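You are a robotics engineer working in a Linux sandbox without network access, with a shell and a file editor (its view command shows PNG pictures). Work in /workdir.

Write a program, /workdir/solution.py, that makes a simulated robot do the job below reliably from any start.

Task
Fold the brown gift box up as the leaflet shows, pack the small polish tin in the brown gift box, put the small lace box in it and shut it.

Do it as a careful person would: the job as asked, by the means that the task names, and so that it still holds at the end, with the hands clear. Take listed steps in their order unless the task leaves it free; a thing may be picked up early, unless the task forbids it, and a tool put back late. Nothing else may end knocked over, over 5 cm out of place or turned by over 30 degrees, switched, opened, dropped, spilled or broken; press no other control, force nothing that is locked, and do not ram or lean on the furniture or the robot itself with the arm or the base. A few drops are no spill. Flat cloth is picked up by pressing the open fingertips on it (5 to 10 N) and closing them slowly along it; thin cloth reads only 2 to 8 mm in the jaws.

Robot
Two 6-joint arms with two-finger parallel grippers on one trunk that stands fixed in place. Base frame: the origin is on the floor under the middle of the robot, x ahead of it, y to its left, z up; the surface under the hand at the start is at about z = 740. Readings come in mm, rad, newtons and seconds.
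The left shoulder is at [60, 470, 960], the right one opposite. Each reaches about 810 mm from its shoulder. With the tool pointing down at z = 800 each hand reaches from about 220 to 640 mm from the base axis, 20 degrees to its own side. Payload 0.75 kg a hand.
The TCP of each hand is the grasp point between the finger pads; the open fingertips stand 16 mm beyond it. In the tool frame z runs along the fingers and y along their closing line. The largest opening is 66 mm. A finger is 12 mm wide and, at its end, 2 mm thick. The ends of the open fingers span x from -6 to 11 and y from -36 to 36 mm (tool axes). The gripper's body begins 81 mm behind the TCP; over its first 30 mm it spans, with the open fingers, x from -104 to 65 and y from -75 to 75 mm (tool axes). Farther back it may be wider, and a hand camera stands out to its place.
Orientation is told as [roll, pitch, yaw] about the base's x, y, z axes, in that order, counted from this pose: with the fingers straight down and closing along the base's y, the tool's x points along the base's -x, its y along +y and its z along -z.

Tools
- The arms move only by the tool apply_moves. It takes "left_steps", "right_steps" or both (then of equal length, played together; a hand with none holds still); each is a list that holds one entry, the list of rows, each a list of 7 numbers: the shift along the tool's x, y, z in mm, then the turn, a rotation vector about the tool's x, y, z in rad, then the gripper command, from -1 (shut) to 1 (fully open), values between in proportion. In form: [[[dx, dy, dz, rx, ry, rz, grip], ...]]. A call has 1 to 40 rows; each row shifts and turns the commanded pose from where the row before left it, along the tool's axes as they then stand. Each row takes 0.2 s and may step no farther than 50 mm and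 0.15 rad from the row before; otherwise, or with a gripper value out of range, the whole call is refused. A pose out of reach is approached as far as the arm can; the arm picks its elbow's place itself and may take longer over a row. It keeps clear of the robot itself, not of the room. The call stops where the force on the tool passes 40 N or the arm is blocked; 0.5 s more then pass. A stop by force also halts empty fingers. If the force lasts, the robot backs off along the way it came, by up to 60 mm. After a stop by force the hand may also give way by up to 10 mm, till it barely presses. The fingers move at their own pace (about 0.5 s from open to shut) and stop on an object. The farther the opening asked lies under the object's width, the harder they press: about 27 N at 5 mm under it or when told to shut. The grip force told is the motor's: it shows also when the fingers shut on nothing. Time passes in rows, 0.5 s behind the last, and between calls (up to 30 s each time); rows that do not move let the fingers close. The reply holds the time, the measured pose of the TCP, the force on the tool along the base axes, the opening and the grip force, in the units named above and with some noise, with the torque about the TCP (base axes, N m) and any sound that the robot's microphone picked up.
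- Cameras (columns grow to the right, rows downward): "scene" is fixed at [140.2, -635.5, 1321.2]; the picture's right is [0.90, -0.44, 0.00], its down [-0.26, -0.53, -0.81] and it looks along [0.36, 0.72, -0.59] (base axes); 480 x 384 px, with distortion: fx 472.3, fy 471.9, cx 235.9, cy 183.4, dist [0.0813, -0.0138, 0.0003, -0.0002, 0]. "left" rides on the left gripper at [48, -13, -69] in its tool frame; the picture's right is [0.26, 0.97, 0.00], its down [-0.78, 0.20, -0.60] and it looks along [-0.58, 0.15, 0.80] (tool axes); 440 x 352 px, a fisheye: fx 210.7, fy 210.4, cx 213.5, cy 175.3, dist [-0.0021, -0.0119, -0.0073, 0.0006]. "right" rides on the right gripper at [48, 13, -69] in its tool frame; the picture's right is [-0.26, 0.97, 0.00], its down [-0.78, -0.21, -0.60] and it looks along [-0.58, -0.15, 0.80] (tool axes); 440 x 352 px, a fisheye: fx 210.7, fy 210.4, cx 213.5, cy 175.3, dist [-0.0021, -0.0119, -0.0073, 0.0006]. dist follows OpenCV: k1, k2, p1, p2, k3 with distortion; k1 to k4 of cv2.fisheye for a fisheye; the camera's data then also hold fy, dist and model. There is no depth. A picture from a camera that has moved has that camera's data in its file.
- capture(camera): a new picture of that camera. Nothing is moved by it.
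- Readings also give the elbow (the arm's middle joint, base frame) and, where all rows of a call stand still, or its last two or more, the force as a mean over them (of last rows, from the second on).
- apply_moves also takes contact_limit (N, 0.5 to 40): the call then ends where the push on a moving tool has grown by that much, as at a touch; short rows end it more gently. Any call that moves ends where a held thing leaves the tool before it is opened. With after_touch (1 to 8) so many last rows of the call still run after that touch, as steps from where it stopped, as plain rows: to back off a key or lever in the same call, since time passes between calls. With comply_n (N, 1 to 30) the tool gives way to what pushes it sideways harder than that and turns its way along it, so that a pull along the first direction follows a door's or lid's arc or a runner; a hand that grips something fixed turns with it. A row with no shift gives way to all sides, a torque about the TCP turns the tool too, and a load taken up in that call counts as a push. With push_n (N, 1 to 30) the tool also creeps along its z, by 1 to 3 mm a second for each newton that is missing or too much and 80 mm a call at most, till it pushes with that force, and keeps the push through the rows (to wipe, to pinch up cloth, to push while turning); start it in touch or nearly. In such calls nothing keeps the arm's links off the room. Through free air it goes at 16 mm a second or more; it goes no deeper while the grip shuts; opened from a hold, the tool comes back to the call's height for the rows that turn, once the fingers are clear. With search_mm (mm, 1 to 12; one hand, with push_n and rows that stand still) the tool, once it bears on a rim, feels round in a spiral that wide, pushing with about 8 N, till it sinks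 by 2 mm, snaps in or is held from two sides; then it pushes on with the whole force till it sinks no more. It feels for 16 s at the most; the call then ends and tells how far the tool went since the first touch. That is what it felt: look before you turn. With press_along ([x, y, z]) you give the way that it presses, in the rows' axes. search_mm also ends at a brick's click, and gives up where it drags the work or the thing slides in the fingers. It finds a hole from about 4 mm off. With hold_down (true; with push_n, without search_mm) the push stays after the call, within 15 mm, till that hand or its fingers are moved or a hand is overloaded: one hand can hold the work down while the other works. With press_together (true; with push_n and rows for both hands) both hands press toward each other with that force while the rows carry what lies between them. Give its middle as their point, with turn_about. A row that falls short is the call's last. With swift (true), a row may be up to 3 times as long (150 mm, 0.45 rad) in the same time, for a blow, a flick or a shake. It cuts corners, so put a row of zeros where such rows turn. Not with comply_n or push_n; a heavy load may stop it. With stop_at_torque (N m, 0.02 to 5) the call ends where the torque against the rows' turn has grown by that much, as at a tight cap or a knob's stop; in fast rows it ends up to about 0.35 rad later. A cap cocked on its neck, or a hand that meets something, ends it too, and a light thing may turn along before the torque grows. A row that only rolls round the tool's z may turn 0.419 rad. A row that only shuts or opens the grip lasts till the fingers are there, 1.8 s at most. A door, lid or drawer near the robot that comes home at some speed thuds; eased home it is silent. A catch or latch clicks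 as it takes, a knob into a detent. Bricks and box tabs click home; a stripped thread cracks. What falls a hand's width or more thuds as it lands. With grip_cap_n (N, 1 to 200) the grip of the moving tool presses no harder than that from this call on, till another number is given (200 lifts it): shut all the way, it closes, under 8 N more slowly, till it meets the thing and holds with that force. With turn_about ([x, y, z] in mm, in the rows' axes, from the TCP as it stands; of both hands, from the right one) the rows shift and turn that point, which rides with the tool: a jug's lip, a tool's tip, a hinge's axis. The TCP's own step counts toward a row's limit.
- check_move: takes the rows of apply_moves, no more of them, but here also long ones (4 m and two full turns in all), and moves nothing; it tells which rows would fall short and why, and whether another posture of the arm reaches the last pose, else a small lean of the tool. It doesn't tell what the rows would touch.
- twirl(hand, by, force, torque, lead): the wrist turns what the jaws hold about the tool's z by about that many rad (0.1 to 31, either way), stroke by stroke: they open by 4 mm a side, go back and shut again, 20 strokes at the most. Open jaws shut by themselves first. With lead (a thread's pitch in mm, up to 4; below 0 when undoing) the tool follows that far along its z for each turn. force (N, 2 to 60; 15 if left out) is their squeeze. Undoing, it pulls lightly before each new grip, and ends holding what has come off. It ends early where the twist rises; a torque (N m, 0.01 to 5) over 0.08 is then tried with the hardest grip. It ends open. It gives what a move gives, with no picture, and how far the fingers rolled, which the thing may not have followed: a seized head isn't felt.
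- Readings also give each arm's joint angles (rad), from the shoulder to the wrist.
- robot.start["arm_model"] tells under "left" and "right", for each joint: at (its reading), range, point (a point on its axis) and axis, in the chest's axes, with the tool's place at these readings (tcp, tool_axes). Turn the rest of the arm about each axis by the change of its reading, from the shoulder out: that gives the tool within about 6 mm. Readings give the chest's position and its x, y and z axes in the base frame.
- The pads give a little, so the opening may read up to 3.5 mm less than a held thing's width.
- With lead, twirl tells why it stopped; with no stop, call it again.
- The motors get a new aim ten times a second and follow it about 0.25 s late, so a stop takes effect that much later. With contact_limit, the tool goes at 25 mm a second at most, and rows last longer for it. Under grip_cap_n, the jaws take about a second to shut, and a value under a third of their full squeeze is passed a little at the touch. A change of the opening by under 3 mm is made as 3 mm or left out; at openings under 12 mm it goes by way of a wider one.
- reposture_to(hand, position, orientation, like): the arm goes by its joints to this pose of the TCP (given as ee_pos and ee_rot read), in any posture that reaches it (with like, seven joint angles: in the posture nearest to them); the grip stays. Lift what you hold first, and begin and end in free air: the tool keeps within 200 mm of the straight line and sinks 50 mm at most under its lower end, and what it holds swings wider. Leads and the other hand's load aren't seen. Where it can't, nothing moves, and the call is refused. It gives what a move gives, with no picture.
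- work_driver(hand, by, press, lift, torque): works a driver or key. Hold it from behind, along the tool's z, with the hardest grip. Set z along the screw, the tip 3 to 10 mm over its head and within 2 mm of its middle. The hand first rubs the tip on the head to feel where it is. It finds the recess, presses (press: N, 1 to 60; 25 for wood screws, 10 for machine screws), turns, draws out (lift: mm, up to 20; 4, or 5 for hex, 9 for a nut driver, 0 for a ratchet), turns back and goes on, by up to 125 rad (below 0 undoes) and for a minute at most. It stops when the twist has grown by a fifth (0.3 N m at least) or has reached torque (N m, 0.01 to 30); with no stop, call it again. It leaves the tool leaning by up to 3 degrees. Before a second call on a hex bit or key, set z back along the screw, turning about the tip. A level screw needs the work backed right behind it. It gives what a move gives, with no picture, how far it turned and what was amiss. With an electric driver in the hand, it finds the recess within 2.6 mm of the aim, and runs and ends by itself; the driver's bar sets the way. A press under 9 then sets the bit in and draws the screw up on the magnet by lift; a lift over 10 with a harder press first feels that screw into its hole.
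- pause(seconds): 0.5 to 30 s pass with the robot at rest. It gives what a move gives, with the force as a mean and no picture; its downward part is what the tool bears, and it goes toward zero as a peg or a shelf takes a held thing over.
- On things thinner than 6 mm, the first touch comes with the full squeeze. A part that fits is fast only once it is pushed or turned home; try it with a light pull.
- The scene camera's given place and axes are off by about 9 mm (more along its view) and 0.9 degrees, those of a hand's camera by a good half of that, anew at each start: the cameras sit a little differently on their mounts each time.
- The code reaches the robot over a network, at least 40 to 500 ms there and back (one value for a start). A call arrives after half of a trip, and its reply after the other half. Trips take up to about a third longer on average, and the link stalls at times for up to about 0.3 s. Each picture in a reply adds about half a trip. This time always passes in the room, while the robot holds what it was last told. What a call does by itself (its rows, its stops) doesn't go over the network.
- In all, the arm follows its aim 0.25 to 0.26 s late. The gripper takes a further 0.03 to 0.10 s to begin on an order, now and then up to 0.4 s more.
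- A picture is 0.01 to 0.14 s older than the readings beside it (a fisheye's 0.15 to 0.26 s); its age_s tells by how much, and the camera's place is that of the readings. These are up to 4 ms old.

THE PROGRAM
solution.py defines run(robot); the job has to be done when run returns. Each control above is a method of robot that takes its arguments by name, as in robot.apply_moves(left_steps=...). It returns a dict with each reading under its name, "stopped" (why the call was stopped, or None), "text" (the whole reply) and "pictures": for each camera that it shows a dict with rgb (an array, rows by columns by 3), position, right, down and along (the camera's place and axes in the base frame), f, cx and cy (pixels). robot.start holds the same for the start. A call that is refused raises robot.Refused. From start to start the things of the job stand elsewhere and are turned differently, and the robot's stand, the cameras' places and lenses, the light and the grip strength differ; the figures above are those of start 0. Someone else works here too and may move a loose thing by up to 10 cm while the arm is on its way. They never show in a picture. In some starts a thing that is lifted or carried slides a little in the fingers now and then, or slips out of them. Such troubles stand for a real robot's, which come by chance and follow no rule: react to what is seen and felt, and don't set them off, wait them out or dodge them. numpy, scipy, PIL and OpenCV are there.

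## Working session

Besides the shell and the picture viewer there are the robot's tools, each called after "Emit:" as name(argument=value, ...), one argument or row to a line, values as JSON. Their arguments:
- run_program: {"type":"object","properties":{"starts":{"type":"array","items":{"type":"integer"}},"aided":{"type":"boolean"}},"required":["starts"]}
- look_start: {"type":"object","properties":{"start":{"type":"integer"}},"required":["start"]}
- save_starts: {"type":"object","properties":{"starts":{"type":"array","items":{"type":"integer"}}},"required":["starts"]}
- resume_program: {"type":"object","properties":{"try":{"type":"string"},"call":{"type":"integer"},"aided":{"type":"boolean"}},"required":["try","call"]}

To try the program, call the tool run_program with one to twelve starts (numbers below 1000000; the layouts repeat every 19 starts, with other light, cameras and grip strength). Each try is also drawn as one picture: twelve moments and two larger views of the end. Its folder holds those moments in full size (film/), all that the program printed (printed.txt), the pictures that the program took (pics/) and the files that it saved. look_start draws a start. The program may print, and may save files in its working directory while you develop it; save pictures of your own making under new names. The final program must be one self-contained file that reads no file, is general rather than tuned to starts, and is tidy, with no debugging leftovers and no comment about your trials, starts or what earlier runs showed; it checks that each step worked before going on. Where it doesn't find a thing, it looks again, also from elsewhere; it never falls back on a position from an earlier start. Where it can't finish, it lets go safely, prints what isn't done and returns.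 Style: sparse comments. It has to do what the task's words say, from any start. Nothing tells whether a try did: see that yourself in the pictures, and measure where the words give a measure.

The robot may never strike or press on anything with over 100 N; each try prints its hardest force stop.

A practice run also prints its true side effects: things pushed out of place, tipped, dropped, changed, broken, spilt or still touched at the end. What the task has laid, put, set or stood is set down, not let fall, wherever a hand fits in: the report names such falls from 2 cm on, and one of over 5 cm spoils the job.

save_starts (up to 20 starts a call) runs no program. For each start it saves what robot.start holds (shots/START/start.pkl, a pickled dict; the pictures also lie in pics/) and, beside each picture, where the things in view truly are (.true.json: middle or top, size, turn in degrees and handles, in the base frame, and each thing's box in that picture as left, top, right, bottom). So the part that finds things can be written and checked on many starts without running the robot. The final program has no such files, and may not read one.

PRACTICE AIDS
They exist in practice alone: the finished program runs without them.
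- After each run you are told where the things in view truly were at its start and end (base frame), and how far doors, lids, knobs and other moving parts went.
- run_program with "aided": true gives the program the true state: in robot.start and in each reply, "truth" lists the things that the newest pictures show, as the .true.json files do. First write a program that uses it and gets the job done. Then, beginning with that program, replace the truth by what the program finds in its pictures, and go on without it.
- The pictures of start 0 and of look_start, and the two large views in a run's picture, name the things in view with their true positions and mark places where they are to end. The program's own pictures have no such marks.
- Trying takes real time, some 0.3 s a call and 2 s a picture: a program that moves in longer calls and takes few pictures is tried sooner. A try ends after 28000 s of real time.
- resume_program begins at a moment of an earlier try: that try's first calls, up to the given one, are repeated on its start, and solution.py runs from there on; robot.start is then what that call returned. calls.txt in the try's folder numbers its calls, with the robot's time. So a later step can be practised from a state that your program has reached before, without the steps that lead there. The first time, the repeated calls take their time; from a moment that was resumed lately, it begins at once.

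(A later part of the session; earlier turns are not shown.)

```bash
cd /workdir && cat src/d_see.py | head -330
```

```text
SPACING = 5.


def edge_samples():
    """Points along each panel's outline: panel, place, direction, and the crease they lie on, if any."""
    rows = []
    for k, (name, (_, at, axes, line)) in enumerate(PANELS.items()):
        for a, b in zip(line, np.roll(line, -1, 0)):
            length = norm(b - a)
            if length < 9:
                continue
            along = (b - a) / length
            out = np.cross(along, UP) * np.sign(np.cross(along, UP) @ (a - line.mean(0)))
            hinges = [i for i, (child, (parent, at, axes, _)) in enumerate(PANELS.items()) if parent and name in (child, parent)
                      and max(abs((a - at) @ axes[:, 1]), abs((b - at) @ axes[:, 1])) < .5]
            for t in np.linspace(3, length - 3, max(2, int(length / SPACING))):
                rows.append((k, a + along * t, along, out, hinges[0] if hinges else 0))
    return [np.array(column) for column in zip(*rows)]


OWNER, SPOT, ALONG, OUTWARD, HINGE = edge_samples()
FACES = [(line[:, :2], np.cross(np.roll(line, -1, 0) - line, UP)[:, :2]) for *_, line in PANELS.values()]
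FACES = [(n, (n * a).sum(1)) for a, n in ((a, n / norm(n, axis=1)[:, None] * np.sign((n * (a - a.mean(0))).sum(1))[:, None]) for a, n in FACES)]


def stacked(box):
    return [np.array(column) for column in zip(*box.frames().values())]


def seen_edges(box, eye):
    """The panels' edges that show from this place: panel, point and direction in the flat blank's frame."""
    Rs, ts = stacked(box)
    eyes = np.einsum('kji,kj->ki', Rs, eye - ts)
    side = np.sign(eyes[OWNER, 2])
    bend = np.tan(rad(np.clip([0] + [box[k] for k in CREASES], -100, 100)) / 2)[HINGE]
    face = SPOT + CARD / 2 * side[:, None] * (UP - OUTWARD * bend[:, None])
    sight = eyes[OWNER] - SPOT
    sight /= norm(sight, axis=1)[:, None]
    cut = (HINGE == 0) & ((sight * OUTWARD).sum(1) > .45)
    keep = (HINGE == 0) | (abs(bend) > .25)
    index = np.r_[np.flatnonzero(keep), np.flatnonzero(cut)]
    spots = np.r_[face[keep], (SPOT - CARD / 2 * side[:, None] * UP)[cut]]
    world = np.einsum('nij,nj->ni', Rs[OWNER[index]], spots) + ts[OWNER[index]]
    shows = world[:, 2] > TABLE + 1
    for k, (normals, limits) in enumerate(FACES):
        local = (world - ts[k]) @ Rs[k]
        ray = eyes[k] - local
        share = (np.sign(eyes[k, 2]) * CARD * .3 - local[:, 2]) / np.where(abs(ray[:, 2]) < 1e-6, 1e-6, ray[:, 2])
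        hit = (local + share[:, None] * ray)[:, :2]
        shows &= ~((share > 0) & (share < 1) & (hit @ normals.T < limits + .3).all(1) & (OWNER[index] != k))
    return OWNER[index][shows], spots[shows], ALONG[index][shows]


def blur(image, sigma):
    return cv2.GaussianBlur(image, (0, 0), sigma)


def sample(image, u):
    """An image's values at complex pixel places, nought outside."""
    flat = u.reshape(-1, u.shape[-1])
    values = cv2.remap(image, flat.real.astype(np.float32), flat.imag.astype(np.float32), cv2.INTER_LINEAR)
    return values.reshape(u.shape + image.shape[2:])


class View:
    """A picture and where it was taken from. Pixel places are complex numbers."""

    def __init__(self, picture):
        self.picture, self.rgb = picture, blur(np.asarray(picture['rgb'], np.float32), .6)
        u, _, vt = np.linalg.svd(np.column_stack([picture[k] for k in ('right', 'down', 'along')]))
        self.R, self.p = u @ vt, np.array(picture['position'], float)
        red, green, blue = np.moveaxis(self.rgb, -1, 0)
        dark = cv2.morphologyEx(np.uint8((abs(red - blue) < 22 + 18 * (blue > red)) & (green < 100)), cv2.MORPH_OPEN, np.ones((4, 4)))
        labels = cv2.connectedComponents(dark)[1]
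        self.robot = cv2.dilate(dark * np.isin(labels, np.r_[labels[0], labels[-1], labels[:, 0], labels[:, -1]]), np.ones((5, 5))) > 0
        self.clear = np.float32(cv2.dilate(dark, np.ones((7, 7))) == 0)
        log = np.log(self.rgb + 30)
        self.light, self.hue = log @ np.float32([.3, .5, .2]), blur(log @ np.float32([-1, 2, -1]), .9)
        self.yellow = log[..., 1] - log[..., 2]
        tensor = sum((cv2.Scharr(c, -1, 1, 0) + 1j * cv2.Scharr(c, -1, 0, 1)) ** 2 for c in (self.light / 32, self.hue / 14))
        size = np.sqrt(abs(tensor))
        tensor *= self.clear * 2 / (size + blur(size, 2.5) + .02) ** 2
        self.edges = {0: np.dstack([tensor.real, tensor.imag]).astype(np.float32)}

    def project(self, points, pose=None):
        c, d = self.picture, self.picture['dist']
        R, p = pose or (self.R, self.p)
        x, y, z = np.moveaxis(np.float32((points - p) @ R) if np.size(points) > 3e4 else (points - p) @ R, -1, 0)
        r = np.sqrt(x * x + y * y) + 1e-9
        if c['model'] == 'fisheye':
            t, last = np.minimum(np.arctan2(r, z), 1.5), d[2] + d[3]
        else:
            t, last = np.minimum(r / np.maximum(z, 1e-3), 1.4), d[4]
        scale = t * (1 + t * t * (float(d[0]) + t * t * (float(d[1]) + t * t * float(last)))) / r
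        return c['cx'] + c['f'] * x * scale + 1j * (c['cy'] + c['fy'] * y * scale)

    def response(self, u, along, sigma):
        """How much of an edge that runs this way there is at these pixels: about 1 at the most."""
        if sigma not in self.edges:
            self.edges[sigma] = (blur(self.edges[0], sigma) - blur(self.edges[0], 3 * sigma)) * np.hypot(1, sigma) * 1.7
        across = -(along / (abs(along) + 1e-9)) ** 2
        values = sample(self.edges[sigma], u)
        return values[..., 0] * across.real + values[..., 1] * across.imag

    def support(self, points, steps, sigma, shifts=None):
        """The length in pixels of these edges that the picture bears out, less a share of all that it could."""
        u = self.project(points)
        along = self.project(points + steps) - u
        if shifts is not None:
            u = self.project(points + shifts[:, None])
        return (self.response(u, along, sigma) - .1 * sample(self.clear, u)) @ np.minimum(abs(along), 6)

    def match(self, points, steps, reach):
        """For each edge point its normal, the nearest edge in the picture along that, and a weight."""
        u = self.project(points)
        along = self.project(points + steps) - u
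        normal, s = 1j * along / (abs(along) + 1e-9), np.arange(-reach - .5, reach + .6, .5)
        profile = self.response(u[:, None] + normal[:, None] * s, along[:, None], 0)
        a, b, c = profile[:, :-2], profile[:, 1:-1], profile[:, 2:]
        merit = np.where((b >= a) & (b > c), b, 0) * np.exp(-.7 * (s[1:-1] / reach) ** 2)
        i, k = np.arange(len(u)), merit.argmax(1)
        offset = s[k + 1] + .25 * (a - c)[i, k] / np.minimum((a - 2 * b + c)[i, k], -1e-6)
        weight = np.clip(merit[i, k] * 2 - .2, 0, 1) * np.minimum(abs(along) / 4, 1)
        return normal, u + normal * np.where(weight > 0, offset, 0), weight


def solve(errors, x, prior, spread, weight, scale, rounds=3):
    """Robust least squares on pixel errors, with each unknown drawn toward its prior."""
    for _ in range(rounds):
        e = errors(x)
        J = np.stack([(errors(x + step) - e) * 100 for step in np.diag(np.minimum(spread, 5) / 100)], 1)
        J *= spread / np.minimum(spread, 5)
        w = weight / (1 + (e / scale) ** 2) ** 1.5 / (scale + 1) ** 2
        x = x - spread * np.linalg.solve(J.T @ (J * w[:, None]) + np.eye(len(x)), J.T @ (w * e) + (x - prior) / spread)
    return x


def placed(box, edges):
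    owner, spots, along = edges
    Rs, ts = stacked(box)
    return np.einsum('nij,nj->ni', Rs[owner], spots) + ts[owner], np.einsum('nij,nj->ni', Rs[owner], along) * SPACING


def outline(box, view):
    return placed(box, seen_edges(box, view.p))


def support(views, box, sigma):
    return sum(view.support(*outline(box, view), sigma) for view in views)


def slide(views, box, reach, swing, step):
    """The places on the table, within reach and swing of the box's own, that the pictures bear out best."""
    shifts = grid(*[np.arange(-reach, reach + 1, step)] * 2, [0])
    turns = np.arange(-swing, swing + .1, step * .4)
    centre, scores = box.at([0, 0, 0]), 0
    for view in views:
        points, steps = [a[::int(step / 2)] for a in outline(box, view)]
        scores += np.array([view.support((points - centre) @ S.T + centre, steps @ S.T, step * .4, shifts)
                            for S in turn(2, rad(turns))]) if len(points) else np.zeros((len(turns), len(shifts)))
    found = []
    for _ in range(4):
        i, k = np.unravel_index(scores.argmax(), scores.shape)
        found.append(box.but({'x': box['x'] + shifts[k, 0], 'y': box['y'] + shifts[k, 1], 'yaw': box['yaw'] + turns[i]}))
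        scores[np.ix_(abs(turns - turns[i]) < step * 1.3, norm(shifts - shifts[k], axis=1) < step * 3)] = -np.inf
    return found


def refine(views, box, prior, spread, reaches=(5, 3, 2)):
    keys = list(spread)
    for reach in reaches:
        edges = [seen_edges(box, view.p) for view in views]
        matches = [view.match(*placed(box, e), reach) for view, e in zip(views, edges)]
        normal, target, weight = map(np.concatenate, zip(*matches))

        def errors(x):
            Rs, ts = stacked(box.but(dict(zip(keys, x))))
            u = [view.project(np.einsum('nij,nj->ni', Rs[owner], spots) + ts[owner]) for view, (owner, spots, _) in zip(views, edges)]
            return ((np.concatenate(u) - target) / normal).real

        x = solve(errors, *(np.array([b[k] for k in keys], float) for b in (box, prior, spread)), weight, reach * .35, 2)
        box = box.but(dict(zip(keys, x)))
    return box


def agreement(views, box):
    """Of the edges that should show: the share that does, and their length in pixels."""
    found = length = 1e-3
    for view in views:
        points, steps = outline(box, view)
        u = view.project(points)
        share = np.minimum(abs(view.project(points + steps) - u), 6) * sample(view.clear, u)
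        _, target, weight = view.match(points, steps, 2)
        found, length = found + share @ ((weight > .1) & (abs(target - u) < 1.5)), length + share.sum()
    return found / length, length


def track(views, prior, loose, reach=24, swing=8):
    """The box as the pictures show it; loose gives the range of each angle that may have changed much."""
    spread = {'x': 50, 'y': 50, 'yaw': 20, 'z': .2, 'rock': .2, 'roll': .2, **{k: 3 for k in CREASES}, **{k: 30 for k in loose}}

    def merit(box, sigma=1):
        return support(views, box, sigma) - sum(min(abs(box[k] - prior[k]) * .7, 20) for k in loose)

    def best_of(boxes, reaches):
        return max((refine(views, box, prior, spread, reaches) for box in boxes), key=merit)

    box = best_of(slide(views, prior, reach, swing, 4 if reach < 40 else 8), (4, 2) if reach < 40 else (7, 4, 2))
    for _ in range(3):
        before = merit(box)
        for name, (low, high) in loose.items():
            angles = np.arange(low, high + 1, 3 if name in CREASES else 1)
            scores = np.r_[-np.inf, [merit(box.but({name: a}), 1.5) for a in angles], -np.inf]
            peaks = [i for i in np.argsort(-scores[1:-1]) if scores[i + 1] >= max(scores[i], scores[i + 2])]
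            box = max(box, best_of([box.but({name: angles[i]}) for i in peaks[:3]], (3, 2)), key=merit)
        box = max(box, best_of(slide(views, box, 6, 1.6, 2)[:2], (2, 2)), key=merit)
        if merit(box) < before + 8:
            break
    return refine(views, box, prior, spread, (2,))


def aligned(view, edges, reaches):
    """The camera pose at which the picture fits these edges, with its support."""
    R, p, x = view.R, view.p, np.zeros(6)
    points, steps = edges
    pivot = points.mean(0)

    def pose(x):
        return from_vec(x[3:]) @ R, pivot + from_vec(x[3:]) @ (p - pivot) + x[:3]

    for reach in reaches:
        view.R, view.p = pose(x)
        normal, target, weight = view.match(points, steps, reach)
        x = solve(lambda x: ((view.project(points, pose(x)) - target) / normal).real, x, 0 * x,
                  np.repeat([20, .04], 3), weight, reach * .35)
    view.R, view.p = pose(x)
    score = view.support(points, steps, 1)
    view.R, view.p = R, p
    return score, pose(x)


CELL = 5
FLOOR_PLAN = grid(range(100, 1000, CELL), range(-750, 750, CELL), [TABLE + CARD]).reshape(180, 300, 3)


def find_blank(view):
    """The flat blank anywhere on the table, or None. The view's pose is made to fit it."""
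    u = view.project(FLOOR_PLAN)
    seen = sample(view.clear, u)
    cardlike = sample(np.clip(view.hue, -.12, .12) / .06 + view.yellow / .25 + view.light / .6, u)
    cardlike -= np.median(cardlike[seen > .5])
    guesses = []
    for yaw in range(0, 360, 6):
        shape = np.zeros((141, 141), np.float32)
        for *_, line in PANELS.values():
            cv2.fillPoly(shape, [np.int32(np.round(line @ turn(2, rad(yaw)).T / CELL + 70))[:, 1::-1]], 1)
        near = blur(shape, 5)
        sums = [[cv2.filter2D(seen * cardlike ** k, -1, kernel / kernel.sum(), borderType=cv2.BORDER_CONSTANT) for k in range(3)]
                for kernel in (shape * (1.3 - near), near * (1 - shape))]
        (inner, spread), (outer, _) = [(b / (a + .02), c / (a + .02) - (b / (a + .02)) ** 2) for a, b, c in sums]
        merit = (inner - outer) / np.sqrt(abs(spread) + .2) * np.sqrt(abs(sums[0][0] * sums[1][0]))
        k = np.unravel_index(merit.argmax(), merit.shape)
        guesses.append((merit[k], Box(*FLOOR_PLAN[k][:2], yaw)))
    results = []
    for _, box in sorted(guesses, key=lambda guess: -guess[0])[:8]:
        results.append((*aligned(view, outline(box, view), (18, 12, 8, 5, 3, 2)), box))
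    view.score, (view.R, view.p), box = max(results, key=lambda result: result[0])
    return box if view.score > 70 and agreement([view], box)[0] > .7 else None


def on_board(flat):
    return np.c_[flat[:, 0], .45 * flat[:, 1] - 96, .89 * flat[:, 1]]


def find_leaflet(views, near, reach=480):
    """Blocks that cover the white board which leans on its stand near this place."""
    rim = np.r_[grid((-210, 210), range(30, 290, 48)), grid(range(-180, 181, 60), (0, 297))]
    outward = np.r_[grid((-1, 1), np.zeros(6)), grid(np.zeros(7), (-1, 1))]
    whites = [np.dstack([blur(view.rgb[..., 2], 1) / np.percentile(view.rgb[..., 2], 99.5), view.clear]) for view in views]
    yaws = np.arange(0, 360, 6)
    for reach, step, margin in ((reach, 24, 18), (30, 5, 7)):
        places = near + grid(*[np.arange(-reach, reach + 1, step)] * 2, [0])
        points = on_board(np.r_[rim - margin * outward, rim + margin * outward])
        scores = np.zeros((len(yaws), len(places)))
        for (i, S), (view, white) in itertools.product(enumerate(turn(2, rad(yaws))), zip(views, whites)):
            inner, outer = np.split(sample(white, view.project(points @ S.T + places[:, None])), 2, 1)
            contrast = np.clip(inner[..., 0] - outer[..., 0], -.1, .25) + np.minimum(inner[..., 0] - .7, 0)
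            scores[i] += (contrast * inner[..., 1] * outer[..., 1]).mean(1)
        i, k = np.unravel_index((scores * np.exp(-norm(places - near, axis=1) / 900)).argmax(), scores.shape)
        near, S, yaws = places[k], turn(2, rad(yaws[i])), yaws[i] + np.arange(-6, 7)
    if scores.max() < .05:
        return []
    return [block((-212, -98, 0), (212, 98, 12), S, near), block((-212, 0, 0), (212, 98, 180), S, near),
            block((-212, 0, 0), (212, 40, 300), S @ turn(0, -rad(27)), near - 98 * S[:, 1])]


def find_rims(views, box, leaflet):
    """The table's near edge and its end, each as outward normal and offset."""
    places = box.at([0, 0, 0]) + grid(*[np.arange(-480, 481, 4)] * 2, [0]).reshape(241, 241, 3)
    slope, count = 0, 1
    for view in views:
        u = view.project(places)
        seen = cv2.erode(sample(view.clear, u), np.ones((3, 3))) * (norm(places - view.p, axis=-1) < 650)
        slope += np.clip(np.gradient(sample(view.yellow - view.hue, u)), -.04, .04) * seen
        count += seen
    slope *= (distance_to(box.blocks(), places) > 8) * (distance_to(leaflet, places) > 30) / count
    normals = turn(2, rad(np.arange(360)))[:, :, 0]
    lines = np.array([np.bincount(np.int32((places - places[120, 120]) @ n / 4 + 200.5).ravel(),
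                                  -(slope[0] * n[0] + slope[1] * n[1]).ravel(), 400)[215:300] for n in normals])
    near = (lines.max(1) * (normals[:, 0] < -.3)).argmax()
    end = max((near + 90) % 360, near - 90, key=lambda i: lines[i].max())
    return [(normals[i], normals[i] @ places[120, 120] + 60 + 4 * lines[i].argmax()) for i in (near, end) if lines[i].max() > .8]


def inside(rims, points):
    return np.min([limit - points @ normal for normal, limit in rims] + [999 + 0 * points[..., 0]], 0)


ROUND = turn(2, rad(np.arange(0, 180, 20)))[:, :, 0]
# Half of each thing's rim, the normals there, and its height.
SHAPES = {'tin': (27 * ROUND, ROUND, 19.),
          'lace box': (np.r_[grid([37.5], (-14, 0, 14), [0]), grid(range(-30, 31, 12), [21], [0])], np.eye(3)[[0] * 3 + [1] * 6], 18.)}


def find_thing(views, name, near, reach, blocks, rims, ruled_out=()):
    """The middle of the foot of the tin or the lace box, its axes, and each picture's support for them."""
    rim, outward, height = SHAPES[name]
    rim, outward = np.r_[rim, -rim], np.r_[outward, -outward]
```

```bash
cd /workdir && cat src/d_see.py | tail -n +331; sed -n 253,270p src/e_fold.py
```

```text
    warmth = [np.where(view.robot, np.nan, view.rgb[..., 0] - view.rgb[..., 2]) for view in views]
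    masks = [np.log(abs(w) / 12 + 1) * 1.6 if name == 'tin' else np.clip(w, -60, 0) / 35 for w in warmth]
    origin, yaws = near, np.arange(0, 1 if name == 'tin' else 180, 20)
    for reach, step in ((reach, 7), (7, 1)):
        places = near + grid(*[np.arange(-reach, reach + 1, step)] * 2, [0])
        allowed = np.min([inside(rims, places)] + [norm(places - p, axis=1) - 40 for p in ruled_out], 0)
        places = places[allowed >= min(allowed.max(), -step)]
        scores = np.zeros((len(yaws), len(places), len(views)))
        shows = [distance_to(blocks, places + (view.p - places) * np.linspace(.02, .8, 8)[:, None, None]).min(0) > 18 for view in views]
        for (i, S), (k, view) in itertools.product(enumerate(turn(2, rad(yaws))), enumerate(views)):
            normals, margin = outward @ S.T, np.clip(norm(view.p - near) / 55, step + 2, 9)
            points = places[:, None] + rim @ S.T + ((view.p - places) @ normals.T < 27)[..., None] * height * UP
            inner, outer = (sample(masks[k], view.project(points + m * normals)) for m in (-margin, margin))
            scores[i, :, k] = np.minimum(*np.split(np.tanh(np.nan_to_num(outer - inner)), 2, 1)).mean(1) * shows[k]
        i, k = np.unravel_index(((np.maximum(scores, 0) ** 3).sum(2) / (1 + norm(places - origin, axis=1) / 500)).argmax(), scores.shape[:2])
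        near, S, yaws = places[k], turn(2, rad(yaws[i])), yaws[i] + np.arange(-15, 16, 1.5) if len(yaws) > 1 else yaws
    return near, S, scores[i, norm(places - near, axis=1) < 5].max(0)


def lettered(view, place):
    """Whether a top at the tin's height there is printed, unlike a jar's plain lid."""
    return sample(view.light, view.project(place + grid(*[range(-12, 13, 4)] * 2, [19]))[None]).std() > .25


def carried(view, box, to_box):
    """Moves a view along with the box that it was fitted to."""
    S = to_box.axes() @ box.axes().T
    view.R, view.p = S @ view.R, S @ (view.p - box.at([0, 0, 0])) + to_box.at([0, 0, 0])
    return view


class Seer(Mover):
    def __init__(self, robot):
        super().__init__(robot)
        self.box, self.mount, self.errors = None, {}, {h: np.zeros(12) for h in HANDS}
        for hand, arm in self.arm.items():
            view, (p, R) = View(robot.start['pictures'][hand]), arm.pose(arm.q)
            self.mount[hand] = R.T @ view.R, R.T @ (view.p - p)

    def camera(self, hand, q, errors):
        """A hand camera's true pose; errors are the joints' offsets and the mount's shift and turn."""
        p, R = self.arm[hand].pose(q + errors[:6])
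        return R @ from_vec(errors[9:]) @ self.mount[hand][0], p + R @ (self.mount[hand][1] + errors[6:9])

    def view(self, camera, picture=None):
        view = View(picture or self.robot.capture(camera=camera)['pictures'][camera])
        view.camera = camera
        if camera in HANDS:
            R = view.R @ self.mount[camera][0].T
            view.q = self.arm[camera].solve(view.p - R @ self.mount[camera][1], R)[0]
            view.R, view.p = self.camera(camera, view.q, self.errors[camera])
        return view

    def survey(self):
        """Finds the blank and the leaflet roughly, if need be from other places high above the table."""
        views = [self.view(*item) for item in self.robot.start['pictures'].items()]
        for hand, arm in self.arm.items():
            self.anchor(hand)
        for heading in (30, 0, 60, -30, None):
            found = [(view, box) for view in views for box in [find_blank(view)] if box]
            if found and max(view.score for view, _ in found) > 110 or heading is None:
                break
            for hand, side in zip(HANDS, (-1, 1)):
                p = self.arm[hand].shoulder + turn(2, rad(side * heading)) @ [340, 0, 110]
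                self.travel(hand, p, aim(side * heading, 10), WIDE, [block((0, -900, 0), (900, 900, 1020))])
            views = [self.view(camera) for camera in ('scene', *HANDS)]
        if not found:
            raise Trouble('the flat box is nowhere to be seen')
        self.box = max(found, key=lambda item: item[0].score)[1]
        self.leaflet = find_leaflet([carried(view, box, self.box) for view, box in found], self.box.at([0, 0, 0]))

    def vantages(self, hand, count, seed):
        """Poses as unlike each other as may be, from which the hand's camera sees the blank."""
        arm, target = self.arm[hand], self.box.at([0, 50, 0])
        heading = deg(np.arctan2(*(target - arm.shoulder)[1::-1]))
        c = np.random.default_rng(seed).uniform((-40, -15, -35, -100, 230), (40, 40, 35, 100, 360), (3000, 5))
        Rs = aim(heading + c[:, 0], *c[:, 1:4].T)
        Rm, pm = self.mount[hand]
        sight = Rs @ Rm @ unit([0, -.3, 1])
        ps = target - sight * c[:, 4:] - Rs @ pm
        q, spare = arm.solve(ps, Rs)[:2]
        room = clearance(arm.balls(ps, Rs, WIDE), self.fixtures(), self.balls_of(OTHER[hand]), 0)
        good = np.flatnonzero((spare > 25) & (room > 60) & (ps[:, 2] > TABLE + 120) & (sight[:, 2] < -.66) & (abs(q[:, 3]) < 1.1))
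        if len(good) < count:
            raise Trouble(f'the {hand} hand cannot get a look at the box')
        q = q[good] * (4, 2, 2, 1.5, 1.5, .6)
        chosen = [norm(q - q.mean(0), axis=1).argmax()]
        while len(chosen) < count:
            chosen.append(norm(q[:, None] - q[chosen], axis=2).min(1).argmax())
        return [(ps[good[i]], Rs[good[i]]) for i in sorted(chosen, key=lambda i: q[i, 5])]

    def calibrate(self, seed):
        """Learns both arms' joint offsets and camera mounts from pictures of the flat blank."""
        views = []
        for hand in HANDS:
            for p, R in self.vantages(hand, 8, seed):
                self.travel(hand, p, R, WIDE, [block((0, -900, 0), (900, 900, TABLE + 90))], rest=2)
                view = self.view(hand)
                box = find_blank(view)
                if box:
                    views.append(carried(view, box, self.box))
            self.home(hand)
        return self.adjust(views)

    def adjust(self, views):
        keys = ['x', 'y', 'yaw', *CREASES]
        spread = np.r_[50, 50, 10, [.7] * len(CREASES), np.tile([.01, .01, .01, .035, .035, .06] + [5] * 3 + [.008] * 3, 2)]
        x = prior = np.r_[[self.box[k] for k in keys], np.zeros(24)]
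        for scales in ((30, 10, 3, 1), (1, .6)):
            edges = [seen_edges(self.box, view.p) for view in views]
            normal, target, weight = map(np.concatenate, zip(*[view.match(*placed(self.box, e), 2) for view, e in zip(views, edges)]))

            def errors(x):
                self.box, self.errors = self.box.but(dict(zip(keys, x))), dict(zip(HANDS, np.split(x[len(keys):], 2)))
                (Rs, ts), u = stacked(self.box), []
                for view, (owner, spots, _) in zip(views, edges):
                    view.R, view.p = self.camera(view.camera, view.q, self.errors[view.camera])
                    u.append(view.project(np.einsum('nij,nj->ni', Rs[owner], spots) + ts[owner]))
                return ((np.concatenate(u) - target) / normal).real

            for scale in scales:
                x = solve(errors, x, prior, spread, weight * .3, scale)
            errors(x)
        for hand in HANDS:
            self.arm[hand].offset = self.errors[hand][:6]
        return [view for view in views if agreement([view], self.box)[0] > .7]

    def get_bearings(self):
        """Calibrates the arms and finds the blank, the leaflet, the table's edges and the things to pack."""
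        self.survey()
        for seed in range(3):
            views = self.calibrate(seed)
            self.note('calibrated', len(views), *[(deg(e[:6]), e[6:9]) for e in self.errors.values()])  # dev
            if min(sum(view.camera == h for view in views) for h in HANDS) >= 6:
                break
            self.look()
        else:
            raise Trouble('the pictures of the flat box do not agree')
        self.margin = 13
        self.leaflet = find_leaflet(views, self.leaflet[0][1] * [1, 1, 0] + TABLE * UP, 72) if self.leaflet else \
            find_leaflet(views, self.box.at([0, 0, 0]))
        self.rims = find_rims(views, self.box, self.leaflet)
        self.locate('lace box', self.box.at([0, 0, 0]), views)
        self.locate('tin', self.things['lace box'][0], views)

    def peer(self, target, distance, unlike=()):
        """A picture from above a place, by the hand that gets there best and from a new side."""
        def plan(hand):
            heading = deg(np.arctan2(*(target - self.arm[hand].shoulder)[1::-1]))
            c = grid((0, 25, -25), range(-20, 41, 10), (0, 20, -20), (0, 40, 90))
            Rs, (Rm, pm) = aim(heading + c[:, 0], c[:, 1], c[:, 2]), self.mount[hand]
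            sight = Rs @ Rm @ unit([0, -.4, 1])
            ps = target - sight * (distance + c[:, 3:]) - Rs @ pm
            liking = abs(c[:, 0]) / 25 + 12 * (1 + sight[:, 2]) + c[:, 3] / 40 + sum(3 * (sight @ other > .95) for other in unlike)
            i, cost = self.choose(hand, ps[:, None], Rs, WIDE, liking, self.box.blocks(), self.balls_of(OTHER[hand]))
            return dict(p=ps[i], R=Rs[i], cost=cost + norm(ps[i] - self.arm[hand].shoulder) / 200)

        hand, best = self.cheapest(plan)
        self.travel(hand, best['p'], best['R'], WIDE, self.box.blocks(), rest=2)
        return self.view(hand)

    @staticmethod
    def cheapest(planner, *options):
        """The hand whose plan costs less, and that plan."""
        plans = []
        for hand, *choice in itertools.product(HANDS, *options):
            with contextlib.suppress(Blocked):
                plans.append((hand, planner(hand, *choice)))
        if not plans:
            raise Blocked('neither hand gets there')
        return min(plans, key=lambda item: item[1]['cost'])

    def locate(self, name, near, views=()):
        """Looks over the table, nearest places first, till one picture is beyond doubt or two from different sides agree."""
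        views, checked = list(views), []
        targets = sorted(grid((330, 480), range(-450, 451, 180), [TABLE]), key=lambda p: norm(p - near))
        targets = [p for p in [near, *targets] if inside(self.rims, p) > -60]
        while len(checked) < 12:
            blocks = self.leaflet + self.box.blocks(['base'])
            ruled_out = [p for p in checked if sum(norm(p - other) < 30 for other in checked) > 1]
            found = []
            while views and len(found) < 3 and not any(scores.max() > .8 for *_, scores in found):
                found.append(find_thing(views, name, near, 420, blocks, self.rims, ruled_out + [place for place, *_ in found]))
            place, S, scores = max(found, key=lambda item: item[2].max(), default=(near, None, np.zeros(1)))
            self.note('locate', name, place, np.sort(scores)[-3:].round(2).tolist())  # dev
            sights = [unit(place - view.p) for view, score in zip(views, scores) if score > .6]
            plain = any(score > .8 and norm(place - view.p) < 400 and (name != 'tin' or lettered(view, place)) for view, score in zip(views, scores))
            if plain or scores.max() > .72 and any(a @ b < .97 for a in sights for b in sights):
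                self.things[name] = self.grounded(place), S
                return
            with contextlib.suppress(Blocked):
                if scores.max() > (.72 if targets else .35):
                    checked.append(place)
                    views.append(self.peer(place, 240, sights))
                elif targets:
                    views.append(self.peer(targets.pop(0), 310))
                else:
                    break
        raise Trouble(f'the {name} is nowhere to be seen')

    def grounded(self, place):
        local = (place - self.box.at([0, 0, 0])) @ self.box.axes()
        return np.r_[place[:2], TABLE + CARD * (abs(local[:2]) < (86, 66)).all()]

    def home(self, *hands, aside=0):
        """The hands go to where their cameras see the box; one that is hemmed in waits for the other."""
        centre, queue = self.box.at([0, 30, 0]), list(hands)
        for turns, hand in enumerate(queue):
            span = (centre - self.arm[hand].shoulder) * [1, 1, 0]
            c = grid(np.array([0, 12, -12, 24, -24]) + aside * np.sign(span[1]), (22, 32), (0, 40, 80, 130), (0, 50))
            Rs = aim(deg(np.arctan2(span[1], span[0])) + c[:, 0], c[:, 1])
            ps = centre + Rs[:, :, 1] @ turn(2, rad(90)).T * (170 + c[:, 2:3]) + (220 + c[:, 3:]) * UP
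            liking = abs(c[:, 0] - c[0, 0]) / 12 + (c[:, 1] - 22) / 8 + c[:, 2] / 30 + c[:, 3] / 40
            try:
                i, _ = self.choose(hand, ps[:, None], Rs, WIDE, liking, self.box.blocks(), self.balls_of(OTHER[hand]))
                self.travel(hand, ps[i], Rs[i], WIDE, self.box.blocks(), rest=1)
            except Blocked:
                if turns or len(hands) < 2:
                    raise
                queue.append(hand)

    def fit(self, views, guesses, loose, *wide):
        box = max((track(views, guess, loose, *wide) for guess in guesses),
                  key=lambda box: support(views, box, 1) - sum(min(abs(box[k] - self.box[k]) * .7, 10) for k in loose))
        self.note('fit', len(views), wide, '%.2f %d' % agreement(views, box), support(views, box, 1).round(), box=box)  # dev
        return box, agreement(views, box)[0]

    def look(self, loose=None, others=()):
        """Finds the box again. In doubt, the hands look from other sides too, and the search is widened."""
        loose, guesses = loose or {}, [self.box, *others]
        views = [self.view(h) for h in HANDS]
        box, share = self.fit(views, guesses, loose)
        if share < .62:
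            box, share = max((box, share), self.fit(views, guesses, loose, 120, 36), key=lambda item: item[1])
        if share < .62 or any(abs(box[k] - self.box[k]) > 14 for k in loose if 'ear' not in k or self.box[k] > 45):
            self.box = box if share > .62 else self.box
            for hand in HANDS:
                with contextlib.suppress(Blocked):
                    self.home(hand, aside=-50)
                    views.append(self.view(hand))
                    self.home(hand)
            box, share = self.fit(views, [box, *guesses], loose)
            if share < .58:
                box, share = self.fit(views, [box, *guesses], {**{k: (box[k] - 40, box[k] + 40) for k in CREASES}, **loose}, 160, 60)
        if share < .5:
            raise Trouble('the box is not to be made out')
        self.box = box

    def glance(self, *hands, loose=None):
        """Finds the box from where the hands are, where it should be or else farther off."""
        views = [self.view(hand) for hand in hands]
        box, share = self.fit(views, [self.box], loose or {})
        if share < .55:
            box, share = max((box, share), self.fit(views, [self.box], loose or {}, 120, 36), key=lambda item: item[1])
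        if share < .5:
            raise Trouble('the box is not where it was')
        self.box = box

    def drift(self, hand, point, loose=None):
        """How far a point of the box has just been dragged, as far as this hand's camera can tell."""
        box, share = self.fit([self.view(hand)], [self.box], loose or {})
        moved = box.at(point) - self.box.at(point)
        if share < .6 or norm(moved) > 20:
            return 0 * UP
        self.box = box
        return moved
        widths = np.r_[30, 30, 30, 0 * angles[1:]]
        i, cost = self.choose(hand, way, Rs, widths, abs(c[:, 0]) / 20, self.box.blocks(family(side)), jump=1)
        swept = self.arm[hand].balls(way[i, ::2], Rs[i, ::2], widths[::2])
        spots = [(sx * x, -sy * y) for y in (45, 20, 92) for x in (30, 0, -35)]
        blocks = self.box.blocks(['base', 'back wall', 'front wall']) + self.swung(name, {name: 100})
        *hold, more = self.plan_press(OTHER[hand], spots, blocks, swept)
        return dict(way=[to(*w) for w in zip(way[i], Rs[i], widths)], angles=angles, hold=hold, cost=cost + more)

    def fold_ear(self, hand, plan):
        way = plan['way']
        self.press(OTHER[hand], *plan['hold'], force=8)
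        self.travel(hand, *way[0][:3], self.box.blocks())
        self.move({hand: way[1:3]}, 10)
        self.grip(hand, 0)
        self.move({hand: way[3:]}, 10)
        self.note('top')  # dev
        self.pause(12)
        back = [w for w, t in zip(way[2:], plan['angles']) if t > 84][::-1]
```

```bash
cd /workdir && for s in 8 16; do echo "--- $s"; cut -c1-260 runs/064_start$s/log.txt | head -50; done; echo; tail -32 runs/064_start72/log.txt | cut -c1-220
```

```text
--- 8
36 calibrated 16 (array([ 0.6,  0.3,  0. , -1.8, -0.5,  4.6]), array([ 0.1, -1.8,  2.8])) (array([ 0.1, -0. ,  0.2, -0.5, -0.4,  1.3]), array([ 1.2,  0.2, -3. ])) Le[ 0 -3 11] | x=418 y=-239 yaw=143
36 locate lace box [620.7 -68.1 740. ] [0.87, 0.9, 0.91] Le[ 0 -3 11] | #15 true [620. -72. 749.] yaw -119.0
36 locate tin [789.7  16.9 740. ] [0.41, 0.73, 0.74] Le[ 0 -3 11] | #15 true [519.   4. 749.] yaw -115.0
38 locate tin [754.7 -37.1 740. ] [0.0, 0.0, 0.8] | #16 true [519.   4. 749.] yaw -115.0
40 locate tin [754.7 -37.1 740. ] [0.0, 0.0, 0.8] | #17 true [519.   4. 749.] yaw -115.0
42 locate tin [789.7  16.9 740. ] [0.41, 0.73, 0.74] | #18 true [519.   4. 749.] yaw -115.0
44 locate tin [732.7  -3.1 740. ] [0.44, 0.46, 0.48] | #19 true [519.   4. 749.] yaw -115.0
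46 locate tin [521.7   7.9 740. ] [0.39, 0.48, 0.66] Le[ 1 -1 -4] | #20 true [519.   4. 749.] yaw -115.0
48 locate tin [521.7   7.9 740. ] [0.47, 0.66, 0.68] Le[ 1 -1 -5] | #21 true [519.   4. 749.] yaw -115.0
50 locate tin [520.7   7.9 740. ] [0.6, 0.66, 0.68] | #22 true [519.   4. 749.] yaw -115.0
52 locate tin [520.7   7.9 740. ] [0.6, 0.66, 0.68] | #23 true [519.   4. 749.] yaw -115.0
54 locate tin [521.7   6.9 740. ] [0.61, 0.66, 0.68] Le[2 2 4] | #24 true [519.   4. 749.] yaw -115.0
56 locate tin [521.7   7.9 740. ] [0.66, 0.68, 0.82] Le[2 2 7] | #25 true [519.   4. 749.] yaw -115.0
leaflet [ 554. -514.  746.] rims [-304, 225]
== raising the lid call 56 t=0 cpu=103
Traceback (most recent call last):
  File "solution.py", line 6, in run
    for step in j.plan(): step()
                          ~~~~^^
  File "/tmp/all.py", line 1791, in <lambda>
    yield lambda: self.step('raising the lid', lambda box: box['lid'] > 12, self.plan_lift, self.lift_lid, {'lid': 16})
                  ~~~~~~~~~^^^^^^^^^^^^^^^^^^^^^^^^^^^^^^^^^^^^^^^^^^^^^^^^^^^^^^^^^^^^^^^^^^^^^^^^^^^^^^^^^^^^^^^^^^^^
  File "/tmp/all.py", line 1769, in step
    hand, plan = self.cheapest(planner, *options)
                 ~~~~~~~~~~~~~^^^^^^^^^^^^^^^^^^^
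  File "/tmp/all.py", line 972, in cheapest
    raise Blocked('neither hand gets there')
dev.Blocked: neither hand gets there
--- 16
Traceback (most recent call last):
  File "/tmp/all.py", line 899, in calibrate
    self.travel(hand, p, R, WIDE, [block((0, -900, 0), (900, 900, TABLE + 90))], rest=2)
    ~~~~~~~~~~~^^^^^^^^^^^^^^^^^^^^^^^^^^^^^^^^^^^^^^^^^^^^^^^^^^^^^^^^^^^^^^^^^^^^^^^^^
  File "/tmp/all.py", line 430, in travel
    self.send({hand: [(q - arm.offset, width, np.zeros(3)) for q in best[1][1:] + best[1][-1:] * max(rest, len(best[1]) < 2)]})
    ~~~~~~~~~^^^^^^^^^^^^^^^^^^^^^^^^^^^^^^^^^^^^^^^^^^^^^^^^^^^^^^^^^^^^^^^^^^^^^^^^^^^^^^^^^^^^^^^^^^^^^^^^^^^^^^^^^^^^^^^^^^
  File "/workdir/dev.py", line 53, in send
    r=Top.send(s,rows,**k)
  File "/tmp/all.py", line 329, in send
    raise Trouble(reply['stopped'] or 'the arm fell short')
dev.Trouble: the arm fell short

390 free Re[-3 -2  3] | y=73 yaw=146 z=-27 rock=51 bw=41 lid=10 lf=57 rs=92 llw=110
397 fit 2 () 0.70 3319 631.0 | #78 d(3 -1 -0.3) fw:94/89 iw:86/89 lf:57/51 rfe:93/90 llw:110/103 | x=418 y=62 z=0 rock=-0 bw=33 lf=51 lfe=92 llw=103
== tin call 397 t=0 cpu=126
397 tin left 1.7 Re[-3  3 -4] | 
399 spot tin [383.9 284.6 740. ] 0.89 Le[ 0 -3 -1] Re[-4  4 -3] | #79 true [379. 289. 749.] yaw -85.0
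404 gripped 53.1 Le[ 2  2 -3] Re[-4  5 -2] | 
407 fit 2 () 0.63 3634 521.0 | #81 d(5 -1 0.0) fw:93/89 lf:57/51 rfe:94/90 rbe:88/92 lbe:85/89 | rbe=92 lfe=90 lbe=89 llw=110
412 set down 53.1 Le[ 3 -2 -2] Re[-4  5  0] | 
415 spot tin [388.   83.9 742.8] 0.88 Re[-4  5  1] | #82 true [384.  88. 752.] yaw -98.0
419 fit 2 () 0.68 3464 614.0 | #84 d(3 -1 -0.3) fw:93/89 lf:58/51 rfe:94/90 llw:109/103 | lfe=92 llw=103
== lace box call 419 t=0 cpu=127
419 lace box left 3.0 Re[-3 -1 -1] | 
421 spot lace box [500.9 304.6 740. ] 0.94 Re[-3 -3  0] | #85 true [497. 310. 749.] yaw -95.0
426 gripped 41.0 Re[-4 -4  0] | 
429 fit 2 () 0.67 4137 623.0 | #87 d(4 -1 -0.3) fw:95/89 iw:85/89 rfe:94/90 rbe:87/92 lbe:83/89 llw:107/103 | rbe=92 rlw=101 lbe=89
434 set down 41.1 Le[ 3 -3 -3] Re[-4 -4 -1] | llw=107
437 spot lace box [448.7  43.8 742.8] 0.6 Le[ 0  0 11] Re[-4 -4 -1] | #88 true [445.  51. 752.] yaw 147.0
441 fit 2 () 0.75 3470 743.0 | #90 d(3 -0 -0.4) fw:95/89 iw:86/89 rfe:94/90 rbe:88/92 lbe:85/89 llw:109/103 | rlw=98 lfe=92
== shutting the box call 441 t=0 cpu=129
Traceback (most recent call last):
  File "solution.py", line 6, in run
    for step in j.plan(): step()
                          ~~~~^^
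  File "/tmp/all.py", line 1816, in close
    self.step('shutting the box', lambda box: slope(box) > 150, self.plan_shut, self.shut, after, FOR_LID)
    ~~~~~~~~~^^^^^^^^^^^^^^^^^^^^^^^^^^^^^^^^^^^^^^^^^^^^^^^^^^^^^^^^^^^^^^^^^^^^^^^^^^^^^^^^^^^^^^^^^^^^^
  File "/tmp/all.py", line 1766, in step
    hand, plan = self.bring(place, planner, options, attempt > 0 or place != self.place)
                 ~~~~~~~~~~^^^^^^^^^^^^^^^^^^^^^^^^^^^^^^^^^^^^^^^^^^^^^^^^^^^^^^^^^^^^^
  File "/tmp/all.py", line 1742, in bring
    raise Blocked('there is no place on the table where the arms could do it')
dev.Blocked: there is no place on the table where the arms could do it
```

```bash
cd /workdir && cat t2.py mk.py vt.py study.py st2.py dry.py | cut -c1-240; sed -n '/raising the back wall/,/== tin/p' runs/064_start72/log.txt | cut -c1-200; grep -n "raising the lid" -A22 runs/064_start72/log.txt | cut -c1-200
```

```text
import os; os.environ['DRY']='1'
from util import load
import dev; from dev import *
from dry_mock import Mock
dev.LOG=open('/dev/null','w')
def mk(n):
    r=Mock(n); j=DryDev(Spy(r,0)); r.job=j; j.get_bearings(); return j
BASE={'lid':16,'left side':90,'right side':90,**{k:90 for k in CREASES if 'ear' in k},**ROLLED}
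if __name__=='__main__':
    j=mk(0)
    for name,place,top,extra in (('right lid wing',FOR_FLAP,160,{}),('lid flap',FOR_FLAP,130,{'right lid wing':95}),('left lid wing',FOR_LID,160,{'right lid wing':95,'lid flap':56})):
        for d in ((0,0,0),(-8,5,4),(5,-10,-6)):
            j.box=Box(*np.add(place,d)).but({**BASE,**extra})
            h,p=j.cheapest(lambda h:j.plan_crease(h,name,top,0))
            print(name,h,round(p['cost'],1),((p['hold'][0]-j.box.at([0,0,0]))@j.box.axes()).round(),'tilt',deg(np.arccos(-p['hold'][1][2,2])).round())
"""python3 mk.py [run starts(comma list) 'mark' [nsteps [v]]] -> writes the dev solution.py"""
import sys,pickle,glob
H="import sys; sys.path.insert(0,'/workdir')\nfrom dev import *\n@guarded\ndef run(robot):\n"
E="    j.mark('end'); j.snap('scene'); j.note('end')\n"
if len(sys.argv)<2:
    open('solution.py','w').write(H+"    j=job(robot); j.get_bearings(); log('leaflet',j.leaflet[0][1] if j.leaflet else None,'rims',[round(float(r[1])) for r in j.rims])\n    for step in j.plan(): step()\n"+E)
else:
    RUN,key=int(sys.argv[1]),sys.argv[3]; import os; os.environ['DRY']='1'; from dev import *
    for start in map(int,sys.argv[2].split(',')):
        M=pickle.load(open(rundir(RUN,start)+'/marks.pkl','rb')); name=[k for k in M if key in k][0]
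        print(name,'try',os.path.basename(rundir(RUN,start)),'call',pickle.loads(M[name])[1])
    ORDER=['raising the lid','left side','right side','right front ear','left back ear','left front ear','right back ear','front wall','rolling','right lid wing','lid flap','left lid wing','back wall','tin','lace box','shutting']
    k=[i for i,o in enumerate(ORDER) if name.endswith(o) or name.startswith(o)][0]; n=int(sys.argv[4]) if len(sys.argv)>4 else 99
    open('solution.py','w').write(H+f"    j=job(robot,{RUN},{name!r},robot.n if DRY else int(os.getcwd().split('start')[-1])); j.verbose={len(sys.argv)>5}\n    for step in list(j.plan())[{k}:{k+n}]: step()\n"+E)
"""vision test helpers on recorded shots"""
import os; os.environ['DRY']='1'
import dev; from dev import *
from util import load,save,sheet,shots,truth
dev.LOG=sys.stdout
def offline(run,start,mark):
    st,n=pickle.loads(pickle.load(open(rundir(run,start)+'/marks.pkl','rb'))[mark]); j=Dev.__new__(Dev); j.__dict__.update(st)
    return j,shots(run,start)
def vw(j,s): return Top.view(j,s['cam'],s['pic'])
def draw(v,box,k=2,col=(0,255,0),im=None):
    im=cv2.resize(np.asarray(v.picture['rgb']),None,fx=k,fy=k,interpolation=cv2.INTER_CUBIC) if im is None else im
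    for u in (v.project(outline(box,v)[0] if isinstance(box,Box) else box)+.5+.5j)*k-.5-.5j: cv2.circle(im,(int(round(u.real)),int(round(u.imag))),1 if k>1 else 0,col,-1)
    return im
def label(im,t): im=im.copy(); cv2.putText(im,str(t),(3,18),0,.6,(0,255,0),2); return im
from t2 import *
EARS=[k for k in CREASES if 'ear' in k]
def steps(j):
    s={}
    yield 'lift',dict(s),j.plan_lift,()
    s['lid']=16
    yield 'ls',dict(s),lambda h:j.plan_crease(h,'left side',165,0),()
    s.update({'left side':90,'left front ear':-15,'left back ear':-15})
    yield 'rs',dict(s),lambda h:j.plan_crease(h,'right side',165,0),()
    s.update({'right side':90,'right front ear':-35,'right back ear':-35})
    for e in ('right front ear','left back ear','left front ear','right back ear'):
        yield short(e),dict(s),j.plan_ear,[[e]]
        s[e]=90
    yield 'fw',dict(s),lambda h:j.plan_crease(h,'front wall',92,0),()
    s.update({'front wall':44,'wall top':3,'inner wall':2})
    yield 'roll',dict(s),j.plan_roll,[(40,-40,0)]
    s.update(ROLLED)
    for n,t,a in (('right lid wing',160,95),('lid flap',130,56),('left lid wing',160,95)):
        yield short(n),dict(s),lambda h:j.plan_crease(h,n,t,0),()
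        s[n]=a
    yield 'back',dict(s),j.plan_back,()
    s.update({'back wall':46,'lid':22})
    yield 'shut',dict(s),j.plan_shut,()
def xy(u,v): return (u+v+302.6)/2**.5,(u-v-302.6)/2**.5
if __name__=='__main__':
    j=mk(8); j.things={}; out={}
    for name,s,planner,opt in steps(j):
        t=time.time(); out[name]={}
        for u,v,yaw in itertools.product((150,200,250,300,350),(72,110,150,190),range(0,360,15)):
            j.box=Box(*xy(u,v),yaw).but(s); room=j.room_for(j.box)
            if room<5: continue
            try: h,p=j.cheapest(planner,*opt); out[name][u,v,yaw]=(h,p['cost'],room)
            except Blocked: pass
        print(name,len(out[name]),round(time.time()-t),flush=True); pickle.dump(out,open('study8.pkl','wb'))
import pickle,collections
o=pickle.load(open('study8.pkl','rb'))
for k,d in o.items():
    best=sorted(d.items(),key=lambda i:i[1][1])
    byyaw=collections.defaultdict(list)
    for (u,v,y),(h,c,r) in d.items(): byyaw[y].append((c,u,v,h[0]))
    print(k,' '.join(f"{y}:{min(l)[0]:.1f}({min(l)[1]},{min(l)[2]}{min(l)[3]})" for y,l in sorted(byyaw.items())))
"""kinematic dry run of solution.py: python3 dry.py [start]"""
import sys,os,runpy,time
os.environ['DRY']='1'
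from util import load
import dev; from dev import *
from dry_mock import Mock
os.makedirs('/tmp/dry',exist_ok=True); os.chdir('/tmp/dry'); t=time.time()
runpy.run_path('/workdir/solution.py')['run'](Mock(int(sys.argv[1]) if len(sys.argv)>1 else 0)); print('dry ok',round(time.time()-t,1),'s')
== raising the back wall call 376 t=0 cpu=121
376 raising the back wall left 1.4 Re[-1  6 -2] | 
383 held 3.9 Le[-8 -1 10] | x=423 y=72 yaw=155 lid=1 lf=51 llw=103
384 top Le[-10   1   6] | x=404 y=120 yaw=173 z=-42 rock=76 roll=13 bw=76 rs=89 ls=87
386 lid Le[-4 -5  4] | x=407 y=108 yaw=162 z=-19 rock=70 roll=2 bw=45 lid=26 lbe=89
390 free Re[-3 -2  3] | y=73 yaw=146 z=-27 rock=51 bw=41 lid=10 lf=57 rs=92 llw=110
397 fit 2 () 0.70 3319 631.0 | #78 d(3 -1 -0.3) fw:94/89 iw:86/89 lf:57/51 rfe:93/90 llw:110/103 | x=418 y=62 z=0 rock=-0 bw=33 lf=51 lfe=92 llw=103
== tin call 397 t=0 cpu=126
10:== raising the lid call 78 t=293 cpu=70
11:78 raising the lid right 0.7 Le[ 0 -1  8] | 
12-83 fit 1 () 0.78 490 205.0 | #36 d(4 -2 -0.5) fw:-4/-0 | iw=3
13-85 table 0.2 Le[ 3 -3 -2] | 
14-86 touch [-1.1 -0.7  1.1] Le[ 3 -3 -2] | 
15-87 top Le[ 4 -4 -2] Re[ 3  0 -6] | y=50 lid=4
16-93 fit 2 () 0.94 1405 652.0 | #38 d(3 -3 -0.3) fw:-4/0 lf:-3/1 | iw=-0
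17:93 raising the lid right 0.6 | 
18-98 fit 1 () 0.82 451 213.0 | #39 d(4 -2 -0.4) fw:-4/0 lf:-3/1 | iw=3
19-101 table -7.8 Le[ 5 -1 -1] Re[ 3  6 -7] | 
20-102 touch [ 0.1 -1.  -2.3] Le[ 5 -2 -1] | 
21-103 top Le[ 5 -3 -1] Re[ 2  0 -6] | y=53 lid=52 lf=3
22-109 fit 2 () 0.94 1405 674.0 | #41 d(3 -3 -0.5) fw:-4/0 | iw=-0 lid=19 lf=1
23-== folding the left side call 109 t=0 cpu=73
24-109 shift right [435. -20. 135.] 2.2 | 
25-118 fit 2 () 0.95 1425 688.0 | #43 d(2 -3 -0.5) lf:4/10 | x=439 y=-19 yaw=135 iw=3 lf=10
26-118 folding the left side right 1.8 Re[ 0  2 -6] | 
27-122 fit 1 () 0.87 584 252.0 | #44 d(3 -3 -0.4) lf:4/10 | rock=10 lid=12
28-132 held Le[ 5  0 -1] Re[1 0 5] | x=434 y=-15 rock=0 iw=0 lid=16 lf=4 ls=21
29-138 top Le[ 5  0 -1] Re[-4  0  8] | ls=143 lfe=-17 lbe=-17
30-146 fit 2 () 0.90 1859 719.0 | #46 d(2 -4 -0.4) lf:4/10 | iw=3 lf=10 ls=90 lfe=-23 lbe=-24
31-== folding the right side call 146 t=0 cpu=79
32-146 folding the right side left 1.7 | 
33-150 fit 1 () 0.93 1099 467.0 | #47 d(2 -4 -0.6) lf:4/10 | rock=11 wt=3 lid=12
34-158 held Le[ 2 -1 -5] | y=-17 rock=0 wt=0 iw=-0 lid=16 lf=4 rs=21
35-164 top Le[-1  1  7] | y=-19 rs=150 rfe=-36 rbe=-36
36-172 fit 2 () 0.83 2307 711.0 | #49 d(1 -3 -0.1) lf:4/10 llw:4/0 | iw=3 lf=10 rs=95 rfe=-41 rbe=-41
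37-== folding the right front ear call 172 t=0 cpu=86
38-172 folding the right front ear left 1.2 | 
39-179 top Le[ 2  7 -3] Re[ 4  3 -1] | iw=-0 rs=80 rfe=156
```

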